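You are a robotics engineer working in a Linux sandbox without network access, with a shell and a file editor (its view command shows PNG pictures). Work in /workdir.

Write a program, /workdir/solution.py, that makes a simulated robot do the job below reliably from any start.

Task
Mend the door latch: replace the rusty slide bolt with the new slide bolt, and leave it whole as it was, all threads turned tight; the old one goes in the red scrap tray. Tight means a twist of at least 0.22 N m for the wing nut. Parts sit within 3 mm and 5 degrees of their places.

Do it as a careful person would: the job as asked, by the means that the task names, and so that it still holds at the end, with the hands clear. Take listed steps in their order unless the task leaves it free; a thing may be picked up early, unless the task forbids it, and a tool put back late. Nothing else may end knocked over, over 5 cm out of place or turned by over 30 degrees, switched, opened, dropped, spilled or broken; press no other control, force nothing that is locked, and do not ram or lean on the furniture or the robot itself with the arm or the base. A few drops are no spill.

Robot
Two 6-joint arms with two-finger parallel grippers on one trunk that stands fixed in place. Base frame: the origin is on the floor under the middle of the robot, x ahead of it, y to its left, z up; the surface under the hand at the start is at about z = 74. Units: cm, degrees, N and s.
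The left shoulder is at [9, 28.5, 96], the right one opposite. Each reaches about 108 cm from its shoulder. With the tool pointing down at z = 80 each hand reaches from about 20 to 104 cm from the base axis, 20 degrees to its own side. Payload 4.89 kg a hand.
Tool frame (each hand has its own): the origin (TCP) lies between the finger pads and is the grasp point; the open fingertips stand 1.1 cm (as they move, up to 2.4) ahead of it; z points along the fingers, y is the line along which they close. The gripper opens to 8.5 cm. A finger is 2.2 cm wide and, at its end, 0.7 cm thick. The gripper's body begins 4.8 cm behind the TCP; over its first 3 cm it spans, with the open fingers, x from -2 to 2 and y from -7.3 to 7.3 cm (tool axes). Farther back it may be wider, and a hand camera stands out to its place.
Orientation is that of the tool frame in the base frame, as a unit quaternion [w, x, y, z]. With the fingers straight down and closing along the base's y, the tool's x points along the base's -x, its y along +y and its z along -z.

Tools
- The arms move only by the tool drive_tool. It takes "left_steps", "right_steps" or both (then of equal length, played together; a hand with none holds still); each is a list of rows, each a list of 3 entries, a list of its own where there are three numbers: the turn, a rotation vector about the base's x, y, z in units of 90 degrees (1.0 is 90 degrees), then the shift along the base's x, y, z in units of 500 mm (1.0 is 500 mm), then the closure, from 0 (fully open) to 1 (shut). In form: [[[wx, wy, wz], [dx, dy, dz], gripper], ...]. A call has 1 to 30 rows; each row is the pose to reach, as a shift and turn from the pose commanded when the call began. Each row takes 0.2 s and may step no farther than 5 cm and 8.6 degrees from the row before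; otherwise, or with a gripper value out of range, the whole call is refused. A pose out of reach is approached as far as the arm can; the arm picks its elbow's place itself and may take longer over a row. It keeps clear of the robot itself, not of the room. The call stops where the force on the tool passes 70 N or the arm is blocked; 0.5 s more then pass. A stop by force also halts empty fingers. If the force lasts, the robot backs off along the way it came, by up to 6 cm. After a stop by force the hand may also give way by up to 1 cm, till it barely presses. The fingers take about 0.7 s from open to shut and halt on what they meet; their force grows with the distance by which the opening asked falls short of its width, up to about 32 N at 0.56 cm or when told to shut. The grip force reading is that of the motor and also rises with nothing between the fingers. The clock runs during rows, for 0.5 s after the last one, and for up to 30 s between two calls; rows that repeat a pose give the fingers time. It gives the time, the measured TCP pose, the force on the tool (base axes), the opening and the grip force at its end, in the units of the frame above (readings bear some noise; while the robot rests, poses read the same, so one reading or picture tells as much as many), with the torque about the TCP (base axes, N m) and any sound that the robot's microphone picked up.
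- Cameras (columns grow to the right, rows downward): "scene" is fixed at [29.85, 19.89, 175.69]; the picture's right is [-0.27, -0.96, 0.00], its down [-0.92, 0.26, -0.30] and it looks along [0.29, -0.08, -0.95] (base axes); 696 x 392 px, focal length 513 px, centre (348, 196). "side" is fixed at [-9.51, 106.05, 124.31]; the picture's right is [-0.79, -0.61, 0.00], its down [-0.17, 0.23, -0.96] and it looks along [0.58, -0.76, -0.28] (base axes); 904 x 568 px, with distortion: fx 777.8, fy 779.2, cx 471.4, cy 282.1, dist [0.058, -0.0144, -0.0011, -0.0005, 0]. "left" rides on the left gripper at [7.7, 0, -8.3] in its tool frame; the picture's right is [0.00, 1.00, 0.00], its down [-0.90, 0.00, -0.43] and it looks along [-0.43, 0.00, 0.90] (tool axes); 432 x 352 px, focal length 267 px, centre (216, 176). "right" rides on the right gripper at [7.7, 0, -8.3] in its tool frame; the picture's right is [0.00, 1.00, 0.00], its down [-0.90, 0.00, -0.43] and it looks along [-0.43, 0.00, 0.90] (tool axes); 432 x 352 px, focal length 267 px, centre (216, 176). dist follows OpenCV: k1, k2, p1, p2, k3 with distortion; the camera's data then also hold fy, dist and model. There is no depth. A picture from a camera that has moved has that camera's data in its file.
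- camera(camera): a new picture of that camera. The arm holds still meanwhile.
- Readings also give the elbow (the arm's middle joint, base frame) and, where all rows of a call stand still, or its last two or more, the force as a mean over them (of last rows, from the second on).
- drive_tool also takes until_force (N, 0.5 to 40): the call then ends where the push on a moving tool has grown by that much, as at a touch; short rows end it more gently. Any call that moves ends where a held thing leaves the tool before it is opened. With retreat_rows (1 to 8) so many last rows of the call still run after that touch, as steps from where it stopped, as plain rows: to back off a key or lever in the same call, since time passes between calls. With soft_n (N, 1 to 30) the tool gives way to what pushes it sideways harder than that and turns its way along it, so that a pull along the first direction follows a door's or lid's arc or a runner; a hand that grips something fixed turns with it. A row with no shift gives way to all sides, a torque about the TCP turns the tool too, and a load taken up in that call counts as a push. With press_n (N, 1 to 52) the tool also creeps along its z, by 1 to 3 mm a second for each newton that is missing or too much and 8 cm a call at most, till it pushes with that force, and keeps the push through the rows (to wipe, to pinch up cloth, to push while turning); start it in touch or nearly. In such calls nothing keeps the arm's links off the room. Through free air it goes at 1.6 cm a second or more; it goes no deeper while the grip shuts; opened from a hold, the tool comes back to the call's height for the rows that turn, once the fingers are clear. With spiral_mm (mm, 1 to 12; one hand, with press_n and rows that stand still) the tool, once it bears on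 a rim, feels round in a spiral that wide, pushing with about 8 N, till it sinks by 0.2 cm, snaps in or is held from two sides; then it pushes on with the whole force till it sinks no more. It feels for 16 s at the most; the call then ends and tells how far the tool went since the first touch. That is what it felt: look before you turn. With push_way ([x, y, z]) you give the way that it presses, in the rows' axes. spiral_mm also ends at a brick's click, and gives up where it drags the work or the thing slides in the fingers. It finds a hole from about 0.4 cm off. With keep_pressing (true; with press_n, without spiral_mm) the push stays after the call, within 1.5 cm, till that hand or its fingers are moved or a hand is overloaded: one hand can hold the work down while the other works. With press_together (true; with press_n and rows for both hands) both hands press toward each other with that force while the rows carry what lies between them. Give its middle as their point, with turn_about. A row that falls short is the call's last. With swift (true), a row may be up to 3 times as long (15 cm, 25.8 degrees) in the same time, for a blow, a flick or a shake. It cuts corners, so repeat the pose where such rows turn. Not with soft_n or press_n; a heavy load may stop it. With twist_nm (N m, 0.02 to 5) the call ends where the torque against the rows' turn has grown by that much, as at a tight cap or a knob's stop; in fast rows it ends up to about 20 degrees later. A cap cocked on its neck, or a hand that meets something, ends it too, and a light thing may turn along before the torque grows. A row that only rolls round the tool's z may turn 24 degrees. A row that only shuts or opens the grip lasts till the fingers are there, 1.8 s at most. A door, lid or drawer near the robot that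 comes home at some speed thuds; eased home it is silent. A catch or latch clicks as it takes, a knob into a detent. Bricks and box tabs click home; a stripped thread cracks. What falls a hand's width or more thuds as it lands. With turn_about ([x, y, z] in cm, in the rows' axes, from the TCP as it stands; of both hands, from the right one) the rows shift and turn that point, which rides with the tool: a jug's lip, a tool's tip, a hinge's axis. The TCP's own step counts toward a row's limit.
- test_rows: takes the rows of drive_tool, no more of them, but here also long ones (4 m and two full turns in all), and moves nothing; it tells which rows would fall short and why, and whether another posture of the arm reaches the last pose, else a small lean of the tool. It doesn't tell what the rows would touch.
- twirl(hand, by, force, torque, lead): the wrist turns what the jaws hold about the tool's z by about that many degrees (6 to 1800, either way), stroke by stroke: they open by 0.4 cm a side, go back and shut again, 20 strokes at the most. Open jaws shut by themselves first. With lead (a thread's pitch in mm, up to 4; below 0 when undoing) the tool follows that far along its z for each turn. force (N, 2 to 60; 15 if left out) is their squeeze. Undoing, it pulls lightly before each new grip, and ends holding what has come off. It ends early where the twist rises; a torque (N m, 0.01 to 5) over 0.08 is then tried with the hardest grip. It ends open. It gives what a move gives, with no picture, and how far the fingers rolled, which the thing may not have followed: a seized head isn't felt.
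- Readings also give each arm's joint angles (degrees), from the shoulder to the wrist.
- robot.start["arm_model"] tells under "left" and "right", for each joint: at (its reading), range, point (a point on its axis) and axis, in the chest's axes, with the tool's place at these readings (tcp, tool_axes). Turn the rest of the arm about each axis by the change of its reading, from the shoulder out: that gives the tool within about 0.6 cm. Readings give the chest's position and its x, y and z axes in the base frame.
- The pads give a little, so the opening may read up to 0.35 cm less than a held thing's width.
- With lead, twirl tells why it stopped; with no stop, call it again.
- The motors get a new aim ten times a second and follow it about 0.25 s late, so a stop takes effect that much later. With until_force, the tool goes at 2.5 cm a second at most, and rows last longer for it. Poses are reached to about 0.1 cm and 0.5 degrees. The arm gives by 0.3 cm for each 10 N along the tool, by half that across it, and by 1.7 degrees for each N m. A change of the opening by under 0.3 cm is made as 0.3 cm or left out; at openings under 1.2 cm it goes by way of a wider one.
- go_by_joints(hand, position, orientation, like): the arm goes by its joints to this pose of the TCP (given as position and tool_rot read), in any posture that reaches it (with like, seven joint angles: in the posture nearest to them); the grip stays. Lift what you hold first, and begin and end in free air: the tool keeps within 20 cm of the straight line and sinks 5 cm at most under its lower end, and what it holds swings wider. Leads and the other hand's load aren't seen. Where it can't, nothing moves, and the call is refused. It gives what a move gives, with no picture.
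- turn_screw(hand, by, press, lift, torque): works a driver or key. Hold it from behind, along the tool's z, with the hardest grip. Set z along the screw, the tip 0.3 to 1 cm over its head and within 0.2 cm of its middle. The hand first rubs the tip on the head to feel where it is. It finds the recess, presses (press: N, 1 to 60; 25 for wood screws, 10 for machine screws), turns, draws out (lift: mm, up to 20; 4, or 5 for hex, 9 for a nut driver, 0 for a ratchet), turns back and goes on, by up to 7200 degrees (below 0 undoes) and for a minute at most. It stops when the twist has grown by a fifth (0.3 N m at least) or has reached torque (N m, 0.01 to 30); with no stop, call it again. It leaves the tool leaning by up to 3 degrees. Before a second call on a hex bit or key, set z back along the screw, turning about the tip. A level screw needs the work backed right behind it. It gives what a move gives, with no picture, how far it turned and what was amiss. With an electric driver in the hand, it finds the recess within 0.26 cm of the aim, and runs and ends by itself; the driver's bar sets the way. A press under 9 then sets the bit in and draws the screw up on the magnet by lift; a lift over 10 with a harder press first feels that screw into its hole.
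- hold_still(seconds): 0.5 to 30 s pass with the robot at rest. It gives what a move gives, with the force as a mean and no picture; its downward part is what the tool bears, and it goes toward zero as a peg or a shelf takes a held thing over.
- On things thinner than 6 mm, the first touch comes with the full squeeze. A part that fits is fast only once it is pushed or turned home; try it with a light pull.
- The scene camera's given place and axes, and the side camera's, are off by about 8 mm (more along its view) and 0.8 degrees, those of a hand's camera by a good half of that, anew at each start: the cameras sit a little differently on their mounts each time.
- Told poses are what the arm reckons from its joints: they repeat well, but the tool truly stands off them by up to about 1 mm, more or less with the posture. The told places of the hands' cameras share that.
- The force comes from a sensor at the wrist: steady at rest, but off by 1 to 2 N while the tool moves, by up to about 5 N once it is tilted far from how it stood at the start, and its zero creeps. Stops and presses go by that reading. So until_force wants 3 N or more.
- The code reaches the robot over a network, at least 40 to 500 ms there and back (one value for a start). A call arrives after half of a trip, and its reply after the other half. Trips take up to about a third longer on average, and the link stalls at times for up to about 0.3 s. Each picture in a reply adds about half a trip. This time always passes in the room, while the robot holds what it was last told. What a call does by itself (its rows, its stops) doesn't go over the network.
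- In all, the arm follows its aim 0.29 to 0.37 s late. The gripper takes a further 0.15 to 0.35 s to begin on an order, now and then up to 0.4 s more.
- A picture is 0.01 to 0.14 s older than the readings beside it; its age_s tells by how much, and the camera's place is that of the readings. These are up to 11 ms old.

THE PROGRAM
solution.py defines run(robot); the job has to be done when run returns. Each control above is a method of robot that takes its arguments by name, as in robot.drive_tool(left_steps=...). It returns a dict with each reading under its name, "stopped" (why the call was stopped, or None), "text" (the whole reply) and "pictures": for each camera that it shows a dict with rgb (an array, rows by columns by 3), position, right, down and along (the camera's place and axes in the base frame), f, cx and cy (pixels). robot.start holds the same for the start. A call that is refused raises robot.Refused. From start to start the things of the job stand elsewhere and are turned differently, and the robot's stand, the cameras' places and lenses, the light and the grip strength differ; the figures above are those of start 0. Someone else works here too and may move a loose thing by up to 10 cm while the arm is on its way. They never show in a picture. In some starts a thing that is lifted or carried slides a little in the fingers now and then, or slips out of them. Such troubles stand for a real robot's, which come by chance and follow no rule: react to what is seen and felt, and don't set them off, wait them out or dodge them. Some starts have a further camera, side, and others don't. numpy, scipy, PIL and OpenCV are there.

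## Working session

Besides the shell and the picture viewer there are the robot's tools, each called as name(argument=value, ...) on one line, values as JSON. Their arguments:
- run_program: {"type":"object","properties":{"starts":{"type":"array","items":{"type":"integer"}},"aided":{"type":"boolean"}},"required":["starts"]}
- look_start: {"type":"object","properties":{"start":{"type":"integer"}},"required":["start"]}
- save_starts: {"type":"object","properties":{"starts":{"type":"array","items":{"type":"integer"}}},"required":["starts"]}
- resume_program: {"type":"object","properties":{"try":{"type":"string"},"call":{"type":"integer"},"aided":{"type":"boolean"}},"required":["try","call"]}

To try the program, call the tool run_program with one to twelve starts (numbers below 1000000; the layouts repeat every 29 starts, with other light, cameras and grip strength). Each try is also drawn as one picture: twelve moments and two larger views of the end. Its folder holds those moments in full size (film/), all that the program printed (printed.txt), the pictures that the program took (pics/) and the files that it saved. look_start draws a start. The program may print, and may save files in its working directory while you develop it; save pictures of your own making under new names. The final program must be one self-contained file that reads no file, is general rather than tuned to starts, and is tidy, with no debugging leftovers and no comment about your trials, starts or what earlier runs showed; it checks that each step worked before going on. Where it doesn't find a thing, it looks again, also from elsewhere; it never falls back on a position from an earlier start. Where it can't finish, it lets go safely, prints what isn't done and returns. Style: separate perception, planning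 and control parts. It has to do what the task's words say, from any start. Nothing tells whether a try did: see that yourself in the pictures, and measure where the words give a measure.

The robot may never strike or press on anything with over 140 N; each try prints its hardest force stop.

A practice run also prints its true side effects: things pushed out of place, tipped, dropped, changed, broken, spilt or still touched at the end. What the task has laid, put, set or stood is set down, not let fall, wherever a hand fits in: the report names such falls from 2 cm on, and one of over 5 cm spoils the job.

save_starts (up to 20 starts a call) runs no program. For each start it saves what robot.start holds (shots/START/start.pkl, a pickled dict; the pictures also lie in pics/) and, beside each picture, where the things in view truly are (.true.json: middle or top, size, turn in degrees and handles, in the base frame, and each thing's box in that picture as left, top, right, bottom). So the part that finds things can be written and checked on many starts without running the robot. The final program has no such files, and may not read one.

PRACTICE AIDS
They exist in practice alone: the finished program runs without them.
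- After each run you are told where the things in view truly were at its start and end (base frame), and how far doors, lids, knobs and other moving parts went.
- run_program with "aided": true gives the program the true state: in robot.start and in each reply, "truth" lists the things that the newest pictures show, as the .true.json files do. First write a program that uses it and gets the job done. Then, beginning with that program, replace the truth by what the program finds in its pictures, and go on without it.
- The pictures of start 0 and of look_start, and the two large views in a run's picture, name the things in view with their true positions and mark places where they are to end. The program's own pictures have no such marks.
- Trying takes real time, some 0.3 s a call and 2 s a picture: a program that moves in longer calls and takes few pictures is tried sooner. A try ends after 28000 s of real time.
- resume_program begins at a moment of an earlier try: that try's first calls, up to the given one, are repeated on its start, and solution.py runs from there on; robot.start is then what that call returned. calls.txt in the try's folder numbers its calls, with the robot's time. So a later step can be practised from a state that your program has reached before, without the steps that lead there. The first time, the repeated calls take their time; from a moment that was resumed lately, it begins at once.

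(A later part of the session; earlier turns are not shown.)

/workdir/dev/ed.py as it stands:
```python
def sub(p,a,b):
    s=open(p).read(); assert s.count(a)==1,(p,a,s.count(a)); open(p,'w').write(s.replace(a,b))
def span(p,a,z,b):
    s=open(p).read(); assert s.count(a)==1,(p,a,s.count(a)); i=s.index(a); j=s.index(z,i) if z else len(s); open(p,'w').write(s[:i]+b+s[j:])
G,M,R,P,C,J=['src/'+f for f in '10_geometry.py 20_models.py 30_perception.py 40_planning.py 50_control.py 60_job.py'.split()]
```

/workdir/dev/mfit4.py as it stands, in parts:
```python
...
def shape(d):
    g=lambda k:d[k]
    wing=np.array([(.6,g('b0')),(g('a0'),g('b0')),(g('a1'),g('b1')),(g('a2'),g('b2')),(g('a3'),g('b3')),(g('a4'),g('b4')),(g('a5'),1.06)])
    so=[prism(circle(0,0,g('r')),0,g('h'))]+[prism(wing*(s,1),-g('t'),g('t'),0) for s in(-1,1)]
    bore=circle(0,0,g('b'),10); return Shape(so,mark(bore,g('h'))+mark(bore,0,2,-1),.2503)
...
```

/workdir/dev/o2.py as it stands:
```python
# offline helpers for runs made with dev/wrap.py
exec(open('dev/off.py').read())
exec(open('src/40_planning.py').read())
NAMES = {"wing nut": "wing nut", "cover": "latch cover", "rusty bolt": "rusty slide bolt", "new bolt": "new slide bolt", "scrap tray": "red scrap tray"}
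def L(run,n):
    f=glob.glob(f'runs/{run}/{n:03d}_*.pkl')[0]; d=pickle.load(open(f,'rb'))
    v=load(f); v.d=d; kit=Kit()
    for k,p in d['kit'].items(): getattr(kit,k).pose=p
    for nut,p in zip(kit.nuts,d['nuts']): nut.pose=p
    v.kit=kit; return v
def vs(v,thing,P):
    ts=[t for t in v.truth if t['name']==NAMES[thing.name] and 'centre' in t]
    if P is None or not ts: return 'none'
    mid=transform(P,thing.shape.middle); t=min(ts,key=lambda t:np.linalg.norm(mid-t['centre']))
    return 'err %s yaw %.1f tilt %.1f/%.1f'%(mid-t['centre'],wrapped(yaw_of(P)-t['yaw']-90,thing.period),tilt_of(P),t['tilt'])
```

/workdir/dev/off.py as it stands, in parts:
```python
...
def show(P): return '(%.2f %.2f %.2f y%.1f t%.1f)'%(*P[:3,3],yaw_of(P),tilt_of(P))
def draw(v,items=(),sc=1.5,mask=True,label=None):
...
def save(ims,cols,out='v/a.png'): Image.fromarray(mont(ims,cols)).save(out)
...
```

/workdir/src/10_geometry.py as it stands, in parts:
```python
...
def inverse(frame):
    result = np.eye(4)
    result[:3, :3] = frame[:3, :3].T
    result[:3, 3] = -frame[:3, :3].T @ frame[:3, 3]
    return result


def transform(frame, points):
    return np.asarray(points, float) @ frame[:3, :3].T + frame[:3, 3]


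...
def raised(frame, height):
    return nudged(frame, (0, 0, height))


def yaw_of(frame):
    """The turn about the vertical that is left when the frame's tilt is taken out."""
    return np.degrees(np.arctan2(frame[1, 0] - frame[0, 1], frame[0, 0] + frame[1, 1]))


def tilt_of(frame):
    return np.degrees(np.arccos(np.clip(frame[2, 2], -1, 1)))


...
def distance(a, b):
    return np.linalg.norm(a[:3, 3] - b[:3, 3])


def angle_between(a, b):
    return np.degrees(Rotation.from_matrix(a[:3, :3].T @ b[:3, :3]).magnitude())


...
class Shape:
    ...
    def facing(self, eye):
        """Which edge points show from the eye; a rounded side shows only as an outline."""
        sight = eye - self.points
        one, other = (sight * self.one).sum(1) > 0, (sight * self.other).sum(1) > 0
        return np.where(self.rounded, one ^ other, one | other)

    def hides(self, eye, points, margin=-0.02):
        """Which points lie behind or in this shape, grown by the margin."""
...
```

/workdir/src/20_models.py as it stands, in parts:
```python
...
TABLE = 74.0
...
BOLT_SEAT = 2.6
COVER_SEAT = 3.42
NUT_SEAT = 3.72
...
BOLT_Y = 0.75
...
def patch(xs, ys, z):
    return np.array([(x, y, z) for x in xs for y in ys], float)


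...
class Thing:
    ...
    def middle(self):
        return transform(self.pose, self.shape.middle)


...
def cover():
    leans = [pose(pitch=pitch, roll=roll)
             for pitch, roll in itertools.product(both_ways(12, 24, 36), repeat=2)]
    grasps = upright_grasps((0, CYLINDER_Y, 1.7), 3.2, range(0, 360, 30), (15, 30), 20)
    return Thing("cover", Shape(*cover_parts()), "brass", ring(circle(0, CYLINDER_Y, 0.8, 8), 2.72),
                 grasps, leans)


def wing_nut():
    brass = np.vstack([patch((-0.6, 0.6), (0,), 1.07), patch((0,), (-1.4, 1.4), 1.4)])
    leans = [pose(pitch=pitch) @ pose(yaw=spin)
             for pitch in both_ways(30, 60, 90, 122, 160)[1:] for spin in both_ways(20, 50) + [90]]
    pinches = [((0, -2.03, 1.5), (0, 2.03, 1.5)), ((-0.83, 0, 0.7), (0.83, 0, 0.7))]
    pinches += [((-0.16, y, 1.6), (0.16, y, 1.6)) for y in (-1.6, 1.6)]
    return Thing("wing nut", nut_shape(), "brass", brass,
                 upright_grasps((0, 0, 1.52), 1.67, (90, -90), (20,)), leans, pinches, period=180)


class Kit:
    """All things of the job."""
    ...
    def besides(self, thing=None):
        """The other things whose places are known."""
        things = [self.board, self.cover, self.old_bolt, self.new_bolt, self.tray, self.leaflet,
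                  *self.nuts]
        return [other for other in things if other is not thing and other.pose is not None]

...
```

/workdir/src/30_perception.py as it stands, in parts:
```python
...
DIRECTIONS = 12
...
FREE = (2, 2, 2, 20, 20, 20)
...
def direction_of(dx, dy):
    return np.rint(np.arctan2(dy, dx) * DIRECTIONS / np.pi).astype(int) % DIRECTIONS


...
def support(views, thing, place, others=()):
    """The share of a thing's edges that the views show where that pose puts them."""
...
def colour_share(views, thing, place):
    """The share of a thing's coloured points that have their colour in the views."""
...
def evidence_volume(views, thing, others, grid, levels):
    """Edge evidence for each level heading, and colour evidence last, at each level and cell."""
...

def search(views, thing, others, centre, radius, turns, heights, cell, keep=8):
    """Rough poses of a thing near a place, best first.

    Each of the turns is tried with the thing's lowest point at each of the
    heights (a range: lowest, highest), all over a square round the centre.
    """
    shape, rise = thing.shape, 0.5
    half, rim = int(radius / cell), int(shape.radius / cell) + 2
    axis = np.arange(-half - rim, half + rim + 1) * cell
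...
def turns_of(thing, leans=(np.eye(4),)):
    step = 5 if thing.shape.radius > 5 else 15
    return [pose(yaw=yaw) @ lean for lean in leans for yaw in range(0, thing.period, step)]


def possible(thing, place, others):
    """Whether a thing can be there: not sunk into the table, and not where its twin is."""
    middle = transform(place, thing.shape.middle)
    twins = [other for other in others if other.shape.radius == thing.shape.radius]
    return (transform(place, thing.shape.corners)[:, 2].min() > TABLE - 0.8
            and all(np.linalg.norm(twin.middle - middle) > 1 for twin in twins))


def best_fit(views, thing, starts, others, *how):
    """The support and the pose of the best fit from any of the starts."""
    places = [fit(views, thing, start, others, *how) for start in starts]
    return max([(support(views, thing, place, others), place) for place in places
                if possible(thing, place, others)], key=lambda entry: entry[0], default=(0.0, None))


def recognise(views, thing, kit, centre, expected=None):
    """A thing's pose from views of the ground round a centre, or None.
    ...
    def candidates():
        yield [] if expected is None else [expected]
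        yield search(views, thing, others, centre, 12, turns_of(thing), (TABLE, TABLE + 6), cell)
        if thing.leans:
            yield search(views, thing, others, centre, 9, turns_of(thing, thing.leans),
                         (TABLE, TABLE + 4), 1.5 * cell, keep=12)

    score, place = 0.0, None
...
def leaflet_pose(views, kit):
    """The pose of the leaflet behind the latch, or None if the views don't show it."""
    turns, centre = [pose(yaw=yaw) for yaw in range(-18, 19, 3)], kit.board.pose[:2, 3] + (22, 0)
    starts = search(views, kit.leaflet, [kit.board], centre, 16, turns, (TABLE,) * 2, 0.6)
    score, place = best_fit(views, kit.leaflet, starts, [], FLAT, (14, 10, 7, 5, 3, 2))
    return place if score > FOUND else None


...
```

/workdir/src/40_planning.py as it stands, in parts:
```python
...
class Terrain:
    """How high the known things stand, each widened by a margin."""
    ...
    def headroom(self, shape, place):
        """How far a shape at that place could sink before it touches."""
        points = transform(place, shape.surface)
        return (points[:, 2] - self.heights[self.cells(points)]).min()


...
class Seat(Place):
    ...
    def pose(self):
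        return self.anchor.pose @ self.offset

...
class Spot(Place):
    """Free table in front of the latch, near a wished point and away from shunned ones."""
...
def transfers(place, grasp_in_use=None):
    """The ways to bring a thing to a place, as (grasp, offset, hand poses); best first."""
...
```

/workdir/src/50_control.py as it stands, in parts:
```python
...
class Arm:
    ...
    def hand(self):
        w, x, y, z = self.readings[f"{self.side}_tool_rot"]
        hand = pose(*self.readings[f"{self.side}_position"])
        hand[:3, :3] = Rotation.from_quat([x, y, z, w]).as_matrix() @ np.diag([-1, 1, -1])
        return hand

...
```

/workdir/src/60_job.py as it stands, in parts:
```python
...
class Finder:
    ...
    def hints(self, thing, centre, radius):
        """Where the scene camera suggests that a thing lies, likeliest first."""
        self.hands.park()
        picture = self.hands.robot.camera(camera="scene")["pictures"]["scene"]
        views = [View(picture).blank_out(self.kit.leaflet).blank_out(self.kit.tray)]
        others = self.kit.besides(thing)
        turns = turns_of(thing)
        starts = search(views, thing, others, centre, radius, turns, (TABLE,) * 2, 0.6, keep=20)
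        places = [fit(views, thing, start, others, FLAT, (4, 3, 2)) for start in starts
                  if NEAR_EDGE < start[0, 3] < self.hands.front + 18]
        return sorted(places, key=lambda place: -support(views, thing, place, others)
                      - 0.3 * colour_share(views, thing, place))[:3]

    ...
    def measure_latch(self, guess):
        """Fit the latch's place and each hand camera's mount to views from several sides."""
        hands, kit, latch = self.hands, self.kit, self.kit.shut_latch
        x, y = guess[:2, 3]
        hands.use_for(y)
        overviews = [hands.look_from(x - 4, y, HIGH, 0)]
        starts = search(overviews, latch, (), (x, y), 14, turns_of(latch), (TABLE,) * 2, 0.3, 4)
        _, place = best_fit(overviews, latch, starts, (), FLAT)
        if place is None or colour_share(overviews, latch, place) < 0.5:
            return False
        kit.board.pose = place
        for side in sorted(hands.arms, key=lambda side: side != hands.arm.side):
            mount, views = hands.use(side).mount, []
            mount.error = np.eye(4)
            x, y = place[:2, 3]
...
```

View /workdir/v/a.png

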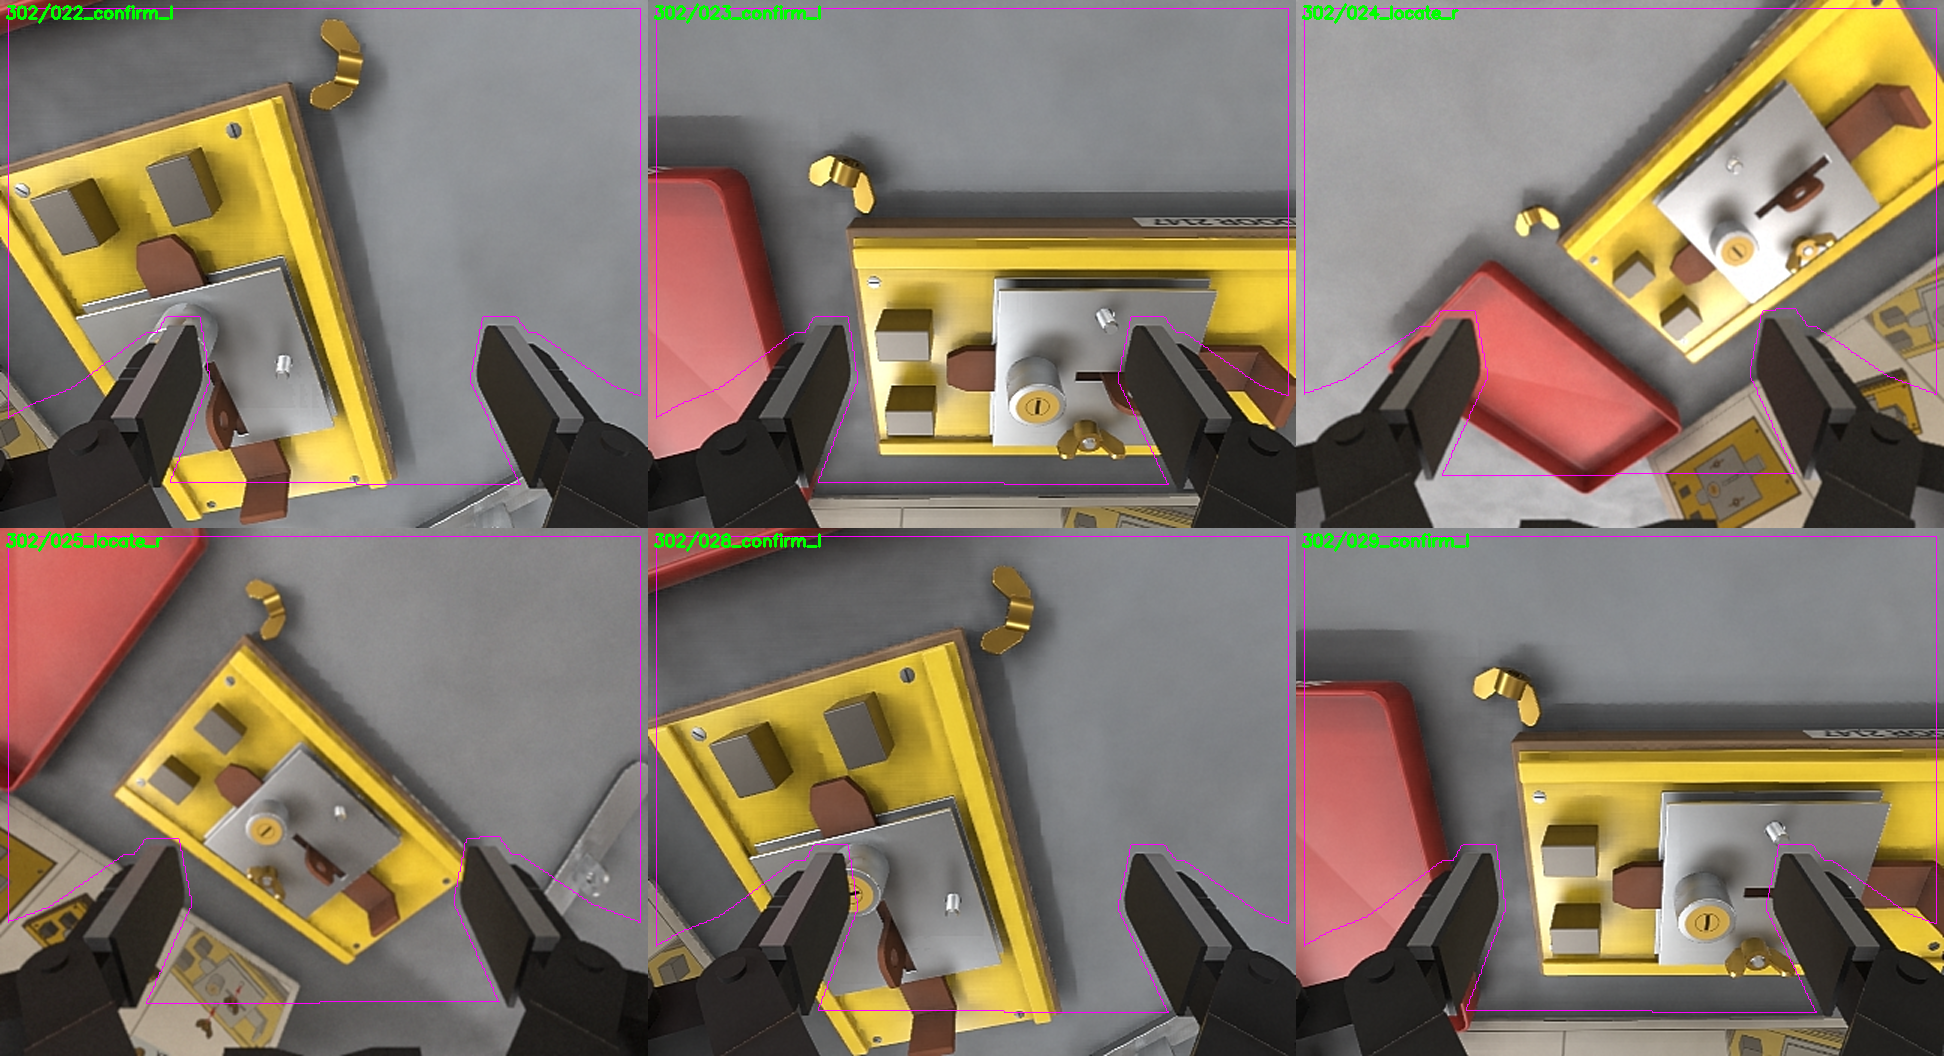

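```bash
cd /workdir; cat > /tmp/t7.py <<'E'
exec(open('dev/o2.py').read())
run='016_start302'
ims=[]
for ns in ((22,23),(24,25),(28,29)):
    vw=[L(run,n) for n in ns]; k=vw[1].kit; th=k.nuts[0]; oth=k.besides(th)
    starts=[pose(53.1,-14.5,74.8,yaw)@pose(pitch=90)@pose(yaw=sp)@pose(*-th.shape.middle) for yaw in range(0,360,15) for sp in (-20,0,20)]
    s,P=best_fit(vw,th,starts,oth,FREE)
    print(ns,'%.2f'%s,show(P),transform(P,th.shape.middle),P[:3,:3].round(2).tolist(),'col',colour_share(vw,th,P))
    c=vw[1].hand[:2,3]
    for rad,cell in ((9,.3),(12,.3),(12,.2)):
        t=time.time();st=search(vw,th,oth,c,rad,turns_of(th,th.leans),(TABLE,TABLE+4),cell,keep=12)
        print(' ',rad,cell,'%.1fs'%(time.time()-t),[(round(distance(p,P),1),round(angle_between(p,P))) for p in st], '%.2f'%best_fit(vw,th,st,oth,FREE)[0])
    ims+= [draw(v,[(th,P)],1.5) for v in vw]
save(ims,3)
E
python3 /tmp/t7.py
```

```text
(22, 23) 0.77 (52.19 -14.01 74.82 y-11.3 t90.9) [ 53.14 -14.48  74.81] [[0.1, 0.43, 0.9], [0.24, 0.86, -0.44], [-0.97, 0.26, -0.02]] col 0.875
  9 0.3 0.7s [(np.float64(2.1), 122), (np.float64(2.1), 148), (np.float64(2.6), 112), (np.float64(9.8), 116), (np.float64(10.1), 120), (np.float64(2.1), 119), (np.float64(10.2), 128), (np.float64(2.8), 126), (np.float64(1.8), 118), (np.float64(10.5), 119), (np.float64(9.8), 117), (np.float64(1.8), 146)] 0.28
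  12 0.3 1.0s [(np.float64(17.7), 119), (np.float64(2.1), 122), (np.float64(17.6), 126), (np.float64(2.1), 148), (np.float64(2.6), 112), (np.float64(17.2), 116), (np.float64(22.0), 170), (np.float64(18.0), 133), (np.float64(9.8), 116), (np.float64(10.1), 120), (np.float64(2.1), 119), (np.float64(10.2), 128)] 0.29
  12 0.2 1.5s [(np.float64(17.7), 119), (np.float64(2.1), 122), (np.float64(18.4), 126), (np.float64(2.1), 148), (np.float64(10.3), 120), (np.float64(17.8), 116), (np.float64(10.1), 116), (np.float64(10.0), 119), (np.float64(2.0), 149), (np.float64(10.6), 128), (np.float64(9.9), 117), (np.float64(2.7), 126)] 0.28
(24, 25) 0.72 (52.24 -14.04 75.06 y-10.2 t86.7) [ 53.19 -14.52  75.12] [[0.18, 0.41, 0.89], [0.23, 0.87, -0.45], [-0.96, 0.28, 0.06]] col 0.625
  9 0.3 0.7s [(np.float64(15.7), 121), (np.float64(17.2), 123), (np.float64(1.3), 106), (np.float64(2.4), 119), (np.float64(2.4), 115), (np.float64(1.7), 121), (np.float64(17.3), 120), (np.float64(15.9), 132), (np.float64(1.7), 93), (np.float64(1.8), 121), (np.float64(2.2), 151), (np.float64(15.6), 106)] 0.42
  12 0.3 0.9s [(np.float64(16.4), 121), (np.float64(17.5), 123), (np.float64(16.1), 106), (np.float64(16.1), 132), (np.float64(17.8), 128), (np.float64(17.7), 147), (np.float64(1.3), 106), (np.float64(2.4), 119), (np.float64(2.4), 115), (np.float64(16.2), 117), (np.float64(1.7), 121), (np.float64(17.3), 120)] 0.50
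  12 0.2 1.4s [(np.float64(16.0), 121), (np.float64(17.3), 123), (np.float64(16.0), 106), (np.float64(16.0), 132), (np.float64(17.6), 128), (np.float64(17.6), 120), (np.float64(2.1), 134), (np.float64(1.6), 121), (np.float64(2.0), 119), (np.float64(1.2), 106), (np.float64(1.2), 102), (np.float64(1.3), 93)] 0.45
(28, 29) 0.78 (52.20 -14.01 74.79 y-12.1 t92.0) [ 53.14 -14.49  74.75] [[0.08, 0.44, 0.89], [0.24, 0.86, -0.45], [-0.97, 0.25, -0.04]] col 0.875
  9 0.3 0.6s [(np.float64(17.8), 127), (np.float64(16.4), 119), (np.float64(2.3), 123), (np.float64(17.6), 123), (np.float64(17.9), 152), (np.float64(2.6), 111), (np.float64(2.3), 147), (np.float64(16.5), 117), (np.float64(16.8), 133), (np.float64(1.4), 105), (np.float64(2.0), 109), (np.float64(2.5), 141)] 0.31
  12 0.3 0.9s [(np.float64(20.2), 127), (np.float64(18.7), 119), (np.float64(18.4), 117), (np.float64(17.9), 127), (np.float64(16.3), 119), (np.float64(2.3), 123), (np.float64(18.8), 123), (np.float64(20.6), 152), (np.float64(14.0), 152), (np.float64(18.9), 133), (np.float64(2.6), 111), (np.float64(2.3), 147)] 0.28
  12 0.2 1.4s [(np.float64(20.5), 127), (np.float64(18.3), 119), (np.float64(18.1), 127), (np.float64(16.6), 119), (np.float64(14.2), 152), (np.float64(18.4), 117), (np.float64(20.4), 152), (np.float64(2.2), 123), (np.float64(19.4), 123), (np.float64(2.7), 144), (np.float64(2.2), 147), (np.float64(19.1), 133)] 0.28
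```

```bash
cd /workdir; cat > /tmp/e.py <<'E'
exec(open('dev/ed.py').read())
span(R,'def search(','def possible(','''def template(thing, lean):
    """What a thing with that lean shows from above: points, and their edges' headings.

    The points are measured from under its middle.  The last ones have no heading, but its colour.
    """
    shape, above = thing.shape, 200 * lean[2, :3]
    tangents = transform(lean, shape.tangents)
    index = np.flatnonzero(shape.facing(above) & (np.abs(tangents[:, 2]) < 0.5)
                           & ~shape.hides(above, shape.points))
    index = index[np.searchsorted(np.cumsum(shape.weights[index]),
                                  np.linspace(0, shape.weights[index].sum(), 72, False))]
    frame = lean @ pose(*-shape.middle)
    frame[2, 3] -= transform(frame, shape.corners)[:, 2].min()
    points = np.vstack([shape.points[index], np.resize(thing.coloured_points, (24, 3))])
    return frame, transform(frame, points), tangents[index]


def search(views, thing, others, centre, radius, cell, height=0.0, leans=None, yaws=None, keep=8):
    """Rough poses of a thing near a place, best first.

    Each lean is tried at each yaw, all over a square round the centre, with the
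    thing's lowest point anywhere from the table up to the given height.
    """
    shape, rise = thing.shape, 0.5
    yaws = yaws or range(0, thing.period, 5 if shape.radius > 5 else 15)
    templates = [template(thing, lean) for lean in leans or [np.eye(4)]]
    half, rim = int(radius / cell), int(shape.radius / cell) + 2
    axis = np.arange(-half - rim, half + rim + 1) * cell
    grid = np.stack(np.meshgrid(axis + centre[0], axis + centre[1], [0.0], indexing="ij"), -1)
    size, layers = 2 * half + 1, int(height / rise) + 1
    tallest = max(points[:, 2].max() for _, points, _ in templates)
    levels = TABLE + rise * np.arange(layers + int(tallest / rise) + 1)
    volume = evidence_volume(views, thing, others, grid[:, :, 0], levels)

    found = []
    for (frame, points, tangents), yaw in itertools.product(templates, yaws):
        channels = np.full(len(points), DIRECTIONS)
        channels[:len(tangents)] = direction_of(*transform(pose(yaw=yaw), tangents).T[:2])
        cells = np.rint(transform(pose(yaw=yaw), points) / (cell, cell, rise)).astype(int)
        score = np.zeros((layers, size, size), np.uint16)
        for channel, (i, j, k) in zip(channels, (cells + (rim, rim, 0)).tolist()):
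            score += volume[channel, k:k + layers, i:i + size, j:j + size]
        for _ in range(2):
            k, i, j = np.unravel_index(score.argmax(), score.shape)
            foot = pose(*grid[i + rim, j + rim, 0, :2], levels[k], yaw)
            found.append((int(score[k, i, j]), foot @ frame))
            score[:, max(i - rim, 0):i + rim, max(j - rim, 0):j + rim] = 0

    best = []
    for _, place in sorted(found, key=lambda entry: -entry[0]):
        if all(distance(place, other) > 1 or angle_between(place, other) > 12 for other in best):
            best.append(place)
            if len(best) == keep:
                break
    return best


''')
sub(R,'''        yield search(views, thing, others, centre, 12, turns_of(thing), (TABLE, TABLE + 6), cell)
        if thing.leans:
            yield search(views, thing, others, centre, 9, turns_of(thing, thing.leans),
                         (TABLE, TABLE + 4), 1.5 * cell, keep=12)
''','''        yield search(views, thing, others, centre, 12, cell, 6)
        if thing.leans:
            yield search(views, thing, others, centre, 10, 1.5 * cell, 4, thing.leans, keep=16)
''')
sub(R,'''    turns, centre = [pose(yaw=yaw) for yaw in range(-18, 19, 3)], kit.board.pose[:2, 3] + (22, 0)
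    starts = search(views, kit.leaflet, [kit.board], centre, 16, turns, (TABLE,) * 2, 0.6)
''','''    centre = kit.board.pose[:2, 3] + (22, 0)
    starts = search(views, kit.leaflet, [kit.board], centre, 16, 0.6, yaws=range(-18, 19, 3))
''')
sub(J,'''        turns = turns_of(thing)
        starts = search(views, thing, others, centre, radius, turns, (TABLE,) * 2, 0.6, keep=20)
''','''        starts = search(views, thing, others, centre, radius, 0.6, keep=20)
''')
sub(J,'''search(overviews, latch, (), (x, y), 14, turns_of(latch), (TABLE,) * 2, 0.3, 4)''','''search(overviews, latch, (), (x, y), 14, 0.3, keep=4)''')
E
cp -r src /tmp/src_before_template; python3 /tmp/e.py
cat > /tmp/t7.py <<'E'
exec(open('dev/o2.py').read())
run='016_start302'
for ns in ((22,23),(24,25),(28,29)):
    vw=[L(run,n) for n in ns]; k=vw[1].kit; th=k.nuts[0]; oth=k.besides(th)
    starts=[pose(53.1,-14.5,74.8,yaw)@pose(pitch=90)@pose(yaw=sp)@pose(*-th.shape.middle) for yaw in range(0,360,15) for sp in (-20,0,20)]
    s,P=best_fit(vw,th,starts,oth,FREE)
    print(ns,'%.2f'%s,show(P),transform(P,th.shape.middle),'col',colour_share(vw,th,P))
    c=vw[1].hand[:2,3]
    for rad,cell in ((10,.3),(12,.2)):
        t=time.time();st=search(vw,th,oth,c,rad,cell,4,th.leans,keep=16)
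        print(' ',rad,cell,'%.1fs'%(time.time()-t),[(float(round(distance(p,P),1)),round(min(angle_between(p,P),angle_between(p@pose(yaw=180),P)))) for p in st], '%.2f'%best_fit(vw,th,st,oth,FREE)[0])
E
python3 /tmp/t7.py
```

```text
(22, 23) 0.77 (52.19 -14.01 74.82 y-11.3 t90.9) [ 53.14 -14.48  74.81] col 0.875
  10 0.3 0.8s [(0.1, 15), (0.1, 6), (0.1, 35), (0.6, 12), (0.3, 35), (0.5, 34), (1.1, 32), (0.4, 19), (0.5, 37), (0.5, 69), (1.2, 37), (1.7, 47), (16.6, 90), (0.5, 31), (0.3, 35), (17.6, 150)] 0.77
  12 0.2 1.4s [(0.1, 6), (0.1, 15), (0.6, 12), (0.2, 35), (0.2, 35), (0.5, 34), (18.7, 139), (1.0, 32), (0.3, 19), (18.5, 150), (1.1, 69), (1.6, 45), (0.7, 72), (18.2, 90), (0.5, 37), (0.6, 39)] 0.77
(24, 25) 0.72 (52.24 -14.04 75.06 y-10.2 t86.7) [ 53.19 -14.52  75.12] col 0.625
  10 0.3 0.7s [(0.2, 17), (0.2, 6), (0.2, 37), (17.5, 142), (0.4, 42), (0.9, 13), (15.6, 88), (0.4, 32), (0.4, 20), (0.9, 36), (17.3, 150), (0.8, 36), (17.3, 154), (0.2, 39), (17.5, 134), (0.4, 69)] 0.71
  12 0.2 1.4s [(17.4, 142), (0.2, 17), (0.3, 6), (15.6, 88), (0.4, 13), (0.4, 32), (0.4, 20), (0.2, 37), (0.3, 39), (17.6, 134), (0.4, 38), (17.2, 150), (0.8, 36), (0.4, 42), (0.3, 69), (0.8, 36)] 0.71
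(28, 29) 0.78 (52.20 -14.01 74.79 y-12.1 t92.0) [ 53.14 -14.49  74.75] col 0.875
  10 0.3 0.8s [(0.6, 15), (0.3, 7), (0.4, 13), (0.4, 19), (0.6, 35), (0.5, 37), (0.5, 33), (0.3, 36), (0.2, 33), (18.4, 149), (1.1, 31), (0.4, 37), (18.8, 144), (17.1, 70), (1.1, 32), (16.3, 90)] 0.78
  12 0.2 1.5s [(0.2, 7), (0.1, 15), (0.3, 13), (0.6, 35), (0.3, 19), (0.5, 33), (0.2, 36), (18.6, 68), (0.6, 37), (19.2, 69), (18.7, 70), (19.4, 149), (18.5, 90), (0.5, 37), (19.8, 138), (18.3, 144)] 0.78
```

```bash
cd /workdir; python3 - <<'E'
exec(open('dev/ed.py').read())
sub(M,'patch((-0.6, 0.6), (0,), 1.07)','patch((-0.6, 0.6), (0,), 0.85)')
E
cat > /tmp/t6.py <<'E'
exec(open('dev/o2.py').read())
import os
def desc(th,w):
    g,o,h=w
    return 'w%.1f/%.1f drawback %.0f pick tilt %.0f yaw %.0f | put tilt %.0f left %.0f'%(g.width,g.opening,g.drawback,tilt_of(h[1]),yaw_of(h[1]),tilt_of(h[0]),tilt_of(o))
if __name__=='__main__':
  ims=[]
  for d in sorted(glob.glob('runs/016_start*')):
    run=os.path.basename(d); fs=sorted(glob.glob(d+'/*confirm*.pkl')); n=int(os.path.basename(fs[-1])[:3])
    vw=[L(run,n-1),L(run,n)]; k=vw[1].kit
    th=min(k.nuts,key=lambda t:np.linalg.norm((t.pose-vw[1].hand)[:2,3]))
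    t=time.time(); P=recognise(vw,th,k,vw[1].hand[:2,3],None); t1=time.time()-t
    if P is None: print(run,'None'); continue
    th.pose=P; t=time.time()
    w=next(transfers(Spot(k,th,(-14,-14))),None)
    print(run,show(inverse(k.board.pose)@P),'sup %.2f col %.2f'%(support(vw,th,P,k.besides(th)),colour_share(vw,th,P)),vs(vw[1],th,P)[:25],w and desc(th,w),'%.1f %.1f'%(t1,time.time()-t))
    ims.append(draw(vw[1],[(th,P)],1.1))
  save(ims,4)
E
python3 /tmp/t6.py
```

```text
016_start300 (-13.97 -14.26 0.00 y-179.5 t0.0) sup 0.64 col 1.00 err [ 0.01 -0.06 -0.04] y w0.3/2.5 drawback 13 pick tilt 0 yaw -89 | put tilt 0 left 0 1.3 0.7
016_start301 (-10.02 -8.18 -0.00 y5.7 t0.0) sup 0.80 col 1.00 err [-0.02  0.03 -0.04] y w4.1/5.6 drawback 33 pick tilt 0 yaw 6 | put tilt 0 left 0 0.4 0.5
016_start302 (-12.30 -14.01 0.79 y167.8 t92.1) sup 0.78 col 0.88 err [ 0.04  0.01 -0.05] y w4.1/5.6 drawback 56 pick tilt 20 yaw -25 | put tilt 35 left 42 1.3 0.4
016_start303 (-5.13 -1.18 3.72 y6.3 t0.0) sup 0.79 col 1.00 err [ 0.03 -0.06 -0.02] y w4.1/5.6 drawback 13 pick tilt 0 yaw 6 | put tilt 0 left 0 0.4 0.7
016_start304 (-11.82 -2.98 -0.00 y-179.5 t0.0) sup 0.61 col 1.00 err [-0.04  0.   -0.04] y w0.3/2.5 drawback 13 pick tilt 0 yaw -89 | put tilt 0 left 0 1.3 0.6
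016_start305 (-13.21 -2.97 0.94 y16.5 t85.2) sup 0.69 col 0.88 err [ 0.   -0.02  0.23] y w3.9/5.4 drawback 39 pick tilt 46 yaw 2 | put tilt 35 left 4 1.3 0.4
016_start306 (-7.56 -4.76 2.80 y16.8 t1.4) sup 0.78 col 1.00 err [ 0.03  0.05 -0.04] y w4.1/5.6 drawback 13 pick tilt 0 yaw 17 | put tilt 1 left 0 0.4 1.2
016_start307 (3.16 -0.89 3.72 y11.0 t0.0) sup 0.76 col 1.00 err [-0.07 -0.07 -0.02] y w4.1/5.6 drawback 13 pick tilt 0 yaw 11 | put tilt 0 left 0 0.4 0.6
016_start308 (1.87 -1.57 3.72 y8.6 t0.0) sup 0.70 col 1.00 err [ 0.01 -0.04 -0.02] y w4.1/5.6 drawback 33 pick tilt 0 yaw 8 | put tilt 0 left 0 0.4 0.5
016_start309 (-10.48 -6.98 0.89 y101.0 t73.2) sup 0.70 col 1.00 err [-0.02  0.08  0.1 ] y None 1.3 0.3
016_start310 (-10.70 -9.34 -0.00 y7.4 t0.0) sup 0.71 col 1.00 err [ 0.11 -0.06 -0.04] y w4.1/5.6 drawback 13 pick tilt 0 yaw 7 | put tilt 0 left 0 0.4 0.5
016_start311 (-10.98 -4.65 1.39 y2.6 t121.7) sup 0.76 col 1.00 err [ 0.03 -0.03  0.14] y None 1.3 0.2
```

View /workdir/v/a.png

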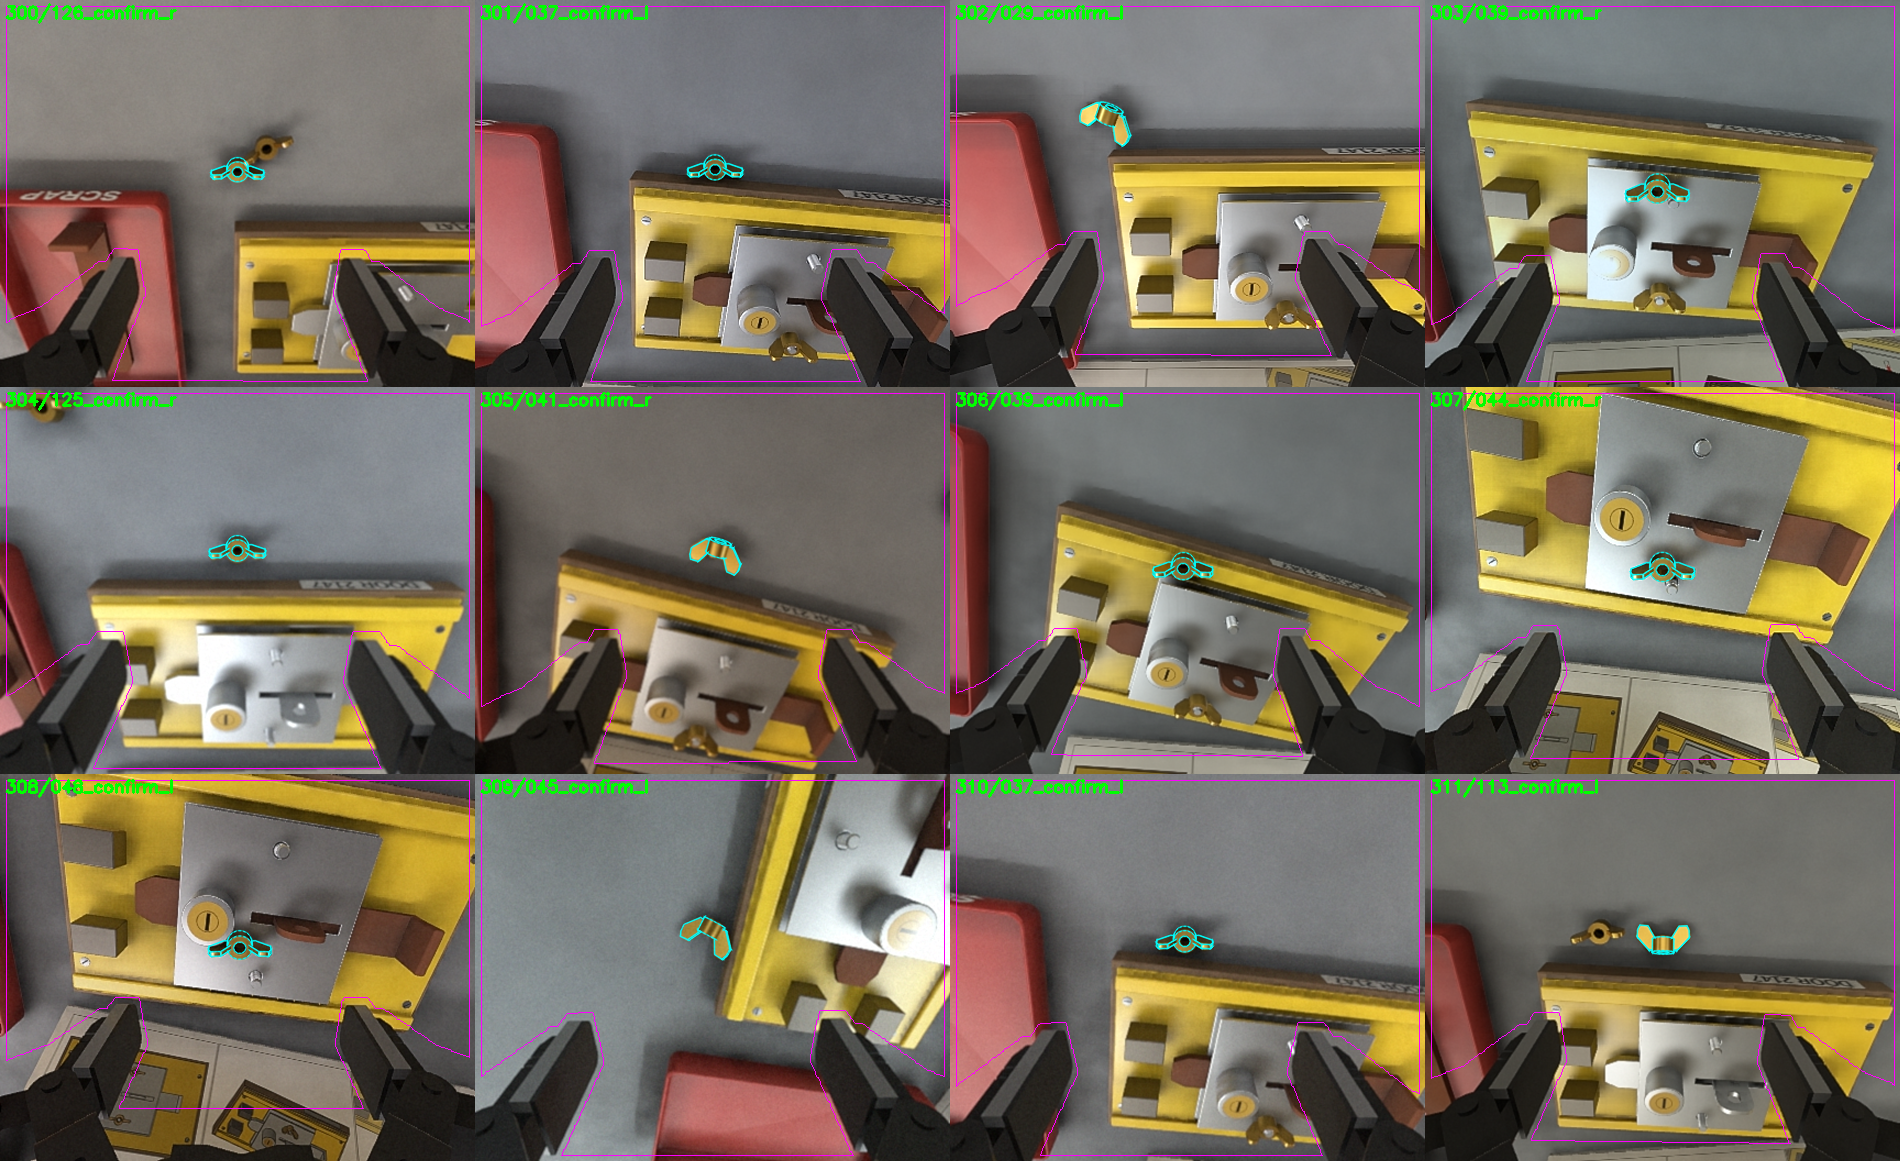

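```bash
cd /workdir; cat > dev/cov.py <<'E'
# offline: share of random resting poses of a nut that have a grasp
exec(open('dev/o2.py').read())
from multiprocessing import Pool
def rest(th,lean): return raised(lean,-transform(lean,th.shape.corners)[:,2].min())
def scene():
    k=Kit(); B=pose(70,0,TABLE); k.board.pose=B; k.cover.pose=B@pose(z=COVER_SEAT); k.old_bolt.pose=B@pose(0,BOLT_Y,BOLT_SEAT); k.tray.pose=B@pose(1,-27.5)
    return k,B
def one(seed):
    rng=np.random.default_rng(seed); k,B=scene(); th=k.nuts[0]
    k.nuts[1].pose=B@(pose(4.4,0,NUT_SEAT) if rng.random()<.5 else pose(-14,-14,0))
    T=Terrain(k.besides(th),0.0); T.heights=cv2.morphologyEx(T.heights,cv2.MORPH_CLOSE,np.ones((3,3),np.uint8))
    kind=rng.choice(['up','side','down'],p=[.4,.4,.2])
    lean={'up':np.eye(4),'side':pose(pitch=90)@pose(yaw=rng.choice([-1,1])*19),'down':pose(pitch=122)}[kind]
    while True:
        s=rng.random(); a=np.array([rng.choice([-4.4,4.4]),0]); p=a+(np.array([-14,-14])-a)*s+rng.normal(0,1.8,2)
        P=B@pose(*p,10,rng.uniform(0,360) if kind!='up' or rng.random()<.4 else rng.normal(0,12))@rest(th,lean)
        P=raised(P,-T.headroom(th.shape,P)); pts=transform(P,th.shape.surface); low=pts[pts[:,2]<pts[:,2].min()+.15]
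        if np.all(low[:,2]-T.heights[T.cells(low)]<.25): break
    th.pose=P; w=next(transfers(Spot(k,th,(-14,-14))),None)
    return kind,p,P[2,3],w and (w[0].width,w[0].drawback,tilt_of(w[1])),P
if __name__=='__main__':
    R=Pool(2).map(one,range(int(sys.argv[1])))
    pickle.dump(R,open('/tmp/cov.pkl','wb'))
    from collections import Counter
    for kind in ('up','side','down'):
        r=[x for x in R if x[0]==kind]
        print(kind,len(r),'none',sum(x[3] is None for x in r),Counter(x[3] and (float(x[3][0]),int(x[3][1]>45),int(x[3][2]//20*20)) for x in r).most_common(14))
        print('   ',[(tuple(np.round(x[1],1).tolist()),round(yaw_of(x[4]))) for x in r if x[3] is None][:16])
E
time python3 dev/cov.py 400
```

```text
up 133 none 4 [((4.1, 0, 0), 58), ((1.67, 0, 0), 36), ((0.3, 0, 0), 27), ((0.3, 1, 0), 4), (None, 4), ((4.1, 1, 0), 3), ((1.7, 0, 0), 1)]
    [((-1.6, -0.7), 177), ((-1.5, -1.2), -15), ((1.9, -1.0), 6), ((-0.9, 0.1), 41)]
side 186 none 69 [(None, 69), ((3.8, 1, 0), 56), ((3.8, 1, 40), 23), ((4.0, 1, 0), 13), ((4.0, 1, 20), 9), ((3.8, 1, 20), 6), ((4.1, 1, 40), 5), ((4.0, 1, 40), 4), ((4.1, 1, 20), 1)]
    [((-12.1, -13.9), 116), ((-5.5, -7.5), -26), ((-10.6, -4.0), 99), ((-11.0, -11.9), 125), ((-10.2, -11.9), 157), ((2.6, -2.3), 57), ((-11.9, -12.1), -105), ((-9.8, -11.9), 156), ((-10.9, -5.8), -101), ((-3.2, -0.5), -4), ((-11.7, -8.5), 109), ((-11.3, -8.6), 141), ((-11.8, -12.0), 135), ((-11.8, -9.1), -112), ((-3.9, -6.6), -63), ((-11.2, -8.7), 84)]
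down 81 none 39 [(None, 39), ((4.1, 0, 40), 26), ((4.1, 1, 20), 5), ((4.1, 1, 40), 5), ((4.1, 0, 60), 3), ((4.1, 0, 80), 1), ((4.1, 0, 20), 1), ((4.1, 1, 60), 1)]
    [((-11.2, -10.0), 157), ((-11.1, -10.8), -118), ((-11.9, -7.0), -66), ((-10.3, -10.1), 151), ((-5.4, -2.8), 37), ((3.1, -0.7), -167), ((-10.0, -14.6), -126), ((-3.0, -0.7), -75), ((-5.4, -1.7), 52), ((-12.4, -7.5), -95), ((-11.9, -13.4), -48), ((2.4, 3.8), -62), ((-9.8, -11.2), -141), ((-10.5, -9.3), 139), ((-11.5, -12.9), -74), ((-13.2, -12.8), -80)]
real	1m54.062s
user	3m44.579s
sys	0m0.837s
```

```bash
cd /workdir; python3 - <<'E'
exec(open('dev/ed.py').read())
sub(M,'''    pinches = [((0, -2.03, 1.5), (0, 2.03, 1.5)), ((-0.83, 0, 0.7), (0.83, 0, 0.7))]
''','''    pinches = [((0, -2.03, 1.5), (0, 2.03, 1.5)), ((-0.83, 0, 0.7), (0.83, 0, 0.7)),
               ((0, 0, 0), (0, 0, 1.95))]
''')
E
time python3 dev/cov.py 400
```

```text
up 133 none 4 [((4.1, 0, 0), 58), ((1.67, 0, 0), 36), ((0.3, 0, 0), 27), ((0.3, 1, 0), 4), (None, 4), ((4.1, 1, 0), 3), ((1.7, 0, 0), 1)]
    [((-1.6, -0.7), 177), ((-1.5, -1.2), -15), ((1.9, -1.0), 6), ((-0.9, 0.1), 41)]
side 186 none 29 [((3.8, 1, 0), 56), (None, 29), ((3.8, 1, 40), 23), ((2.0, 0, 40), 14), ((4.0, 1, 0), 13), ((1.9, 1, 40), 11), ((1.9, 0, 40), 10), ((4.0, 1, 20), 9), ((3.8, 1, 20), 6), ((2.0, 1, 40), 6), ((4.1, 1, 40), 5), ((4.0, 1, 40), 3), ((4.1, 1, 20), 1)]
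    [((-5.5, -7.5), -26), ((-10.2, -11.9), 157), ((2.6, -2.3), 57), ((-9.8, -11.9), 156), ((-3.2, -0.5), -4), ((-3.9, -6.6), -63), ((-11.9, -10.4), -48), ((-10.7, -13.1), -154), ((-6.0, -8.4), -1), ((-12.5, -12.6), -23), ((-11.9, -11.0), 35), ((-10.1, -10.2), -114), ((-5.4, -3.8), -19), ((-10.8, -13.1), 108), ((-11.7, -8.7), 42), ((-1.7, -2.0), 155)]
down 81 none 39 [(None, 39), ((4.1, 0, 40), 26), ((4.1, 1, 20), 5), ((4.1, 1, 40), 5), ((4.1, 0, 60), 3), ((4.1, 0, 80), 1), ((4.1, 0, 20), 1), ((4.1, 1, 60), 1)]
    [((-11.2, -10.0), 157), ((-11.1, -10.8), -118), ((-11.9, -7.0), -66), ((-10.3, -10.1), 151), ((-5.4, -2.8), 37), ((3.1, -0.7), -167), ((-10.0, -14.6), -126), ((-3.0, -0.7), -75), ((-5.4, -1.7), 52), ((-12.4, -7.5), -95), ((-11.9, -13.4), -48), ((2.4, 3.8), -62), ((-9.8, -11.2), -141), ((-10.5, -9.3), 139), ((-11.5, -12.9), -74), ((-13.2, -12.8), -80)]
real	2m18.662s
user	4m31.519s
sys	0m0.820s
```

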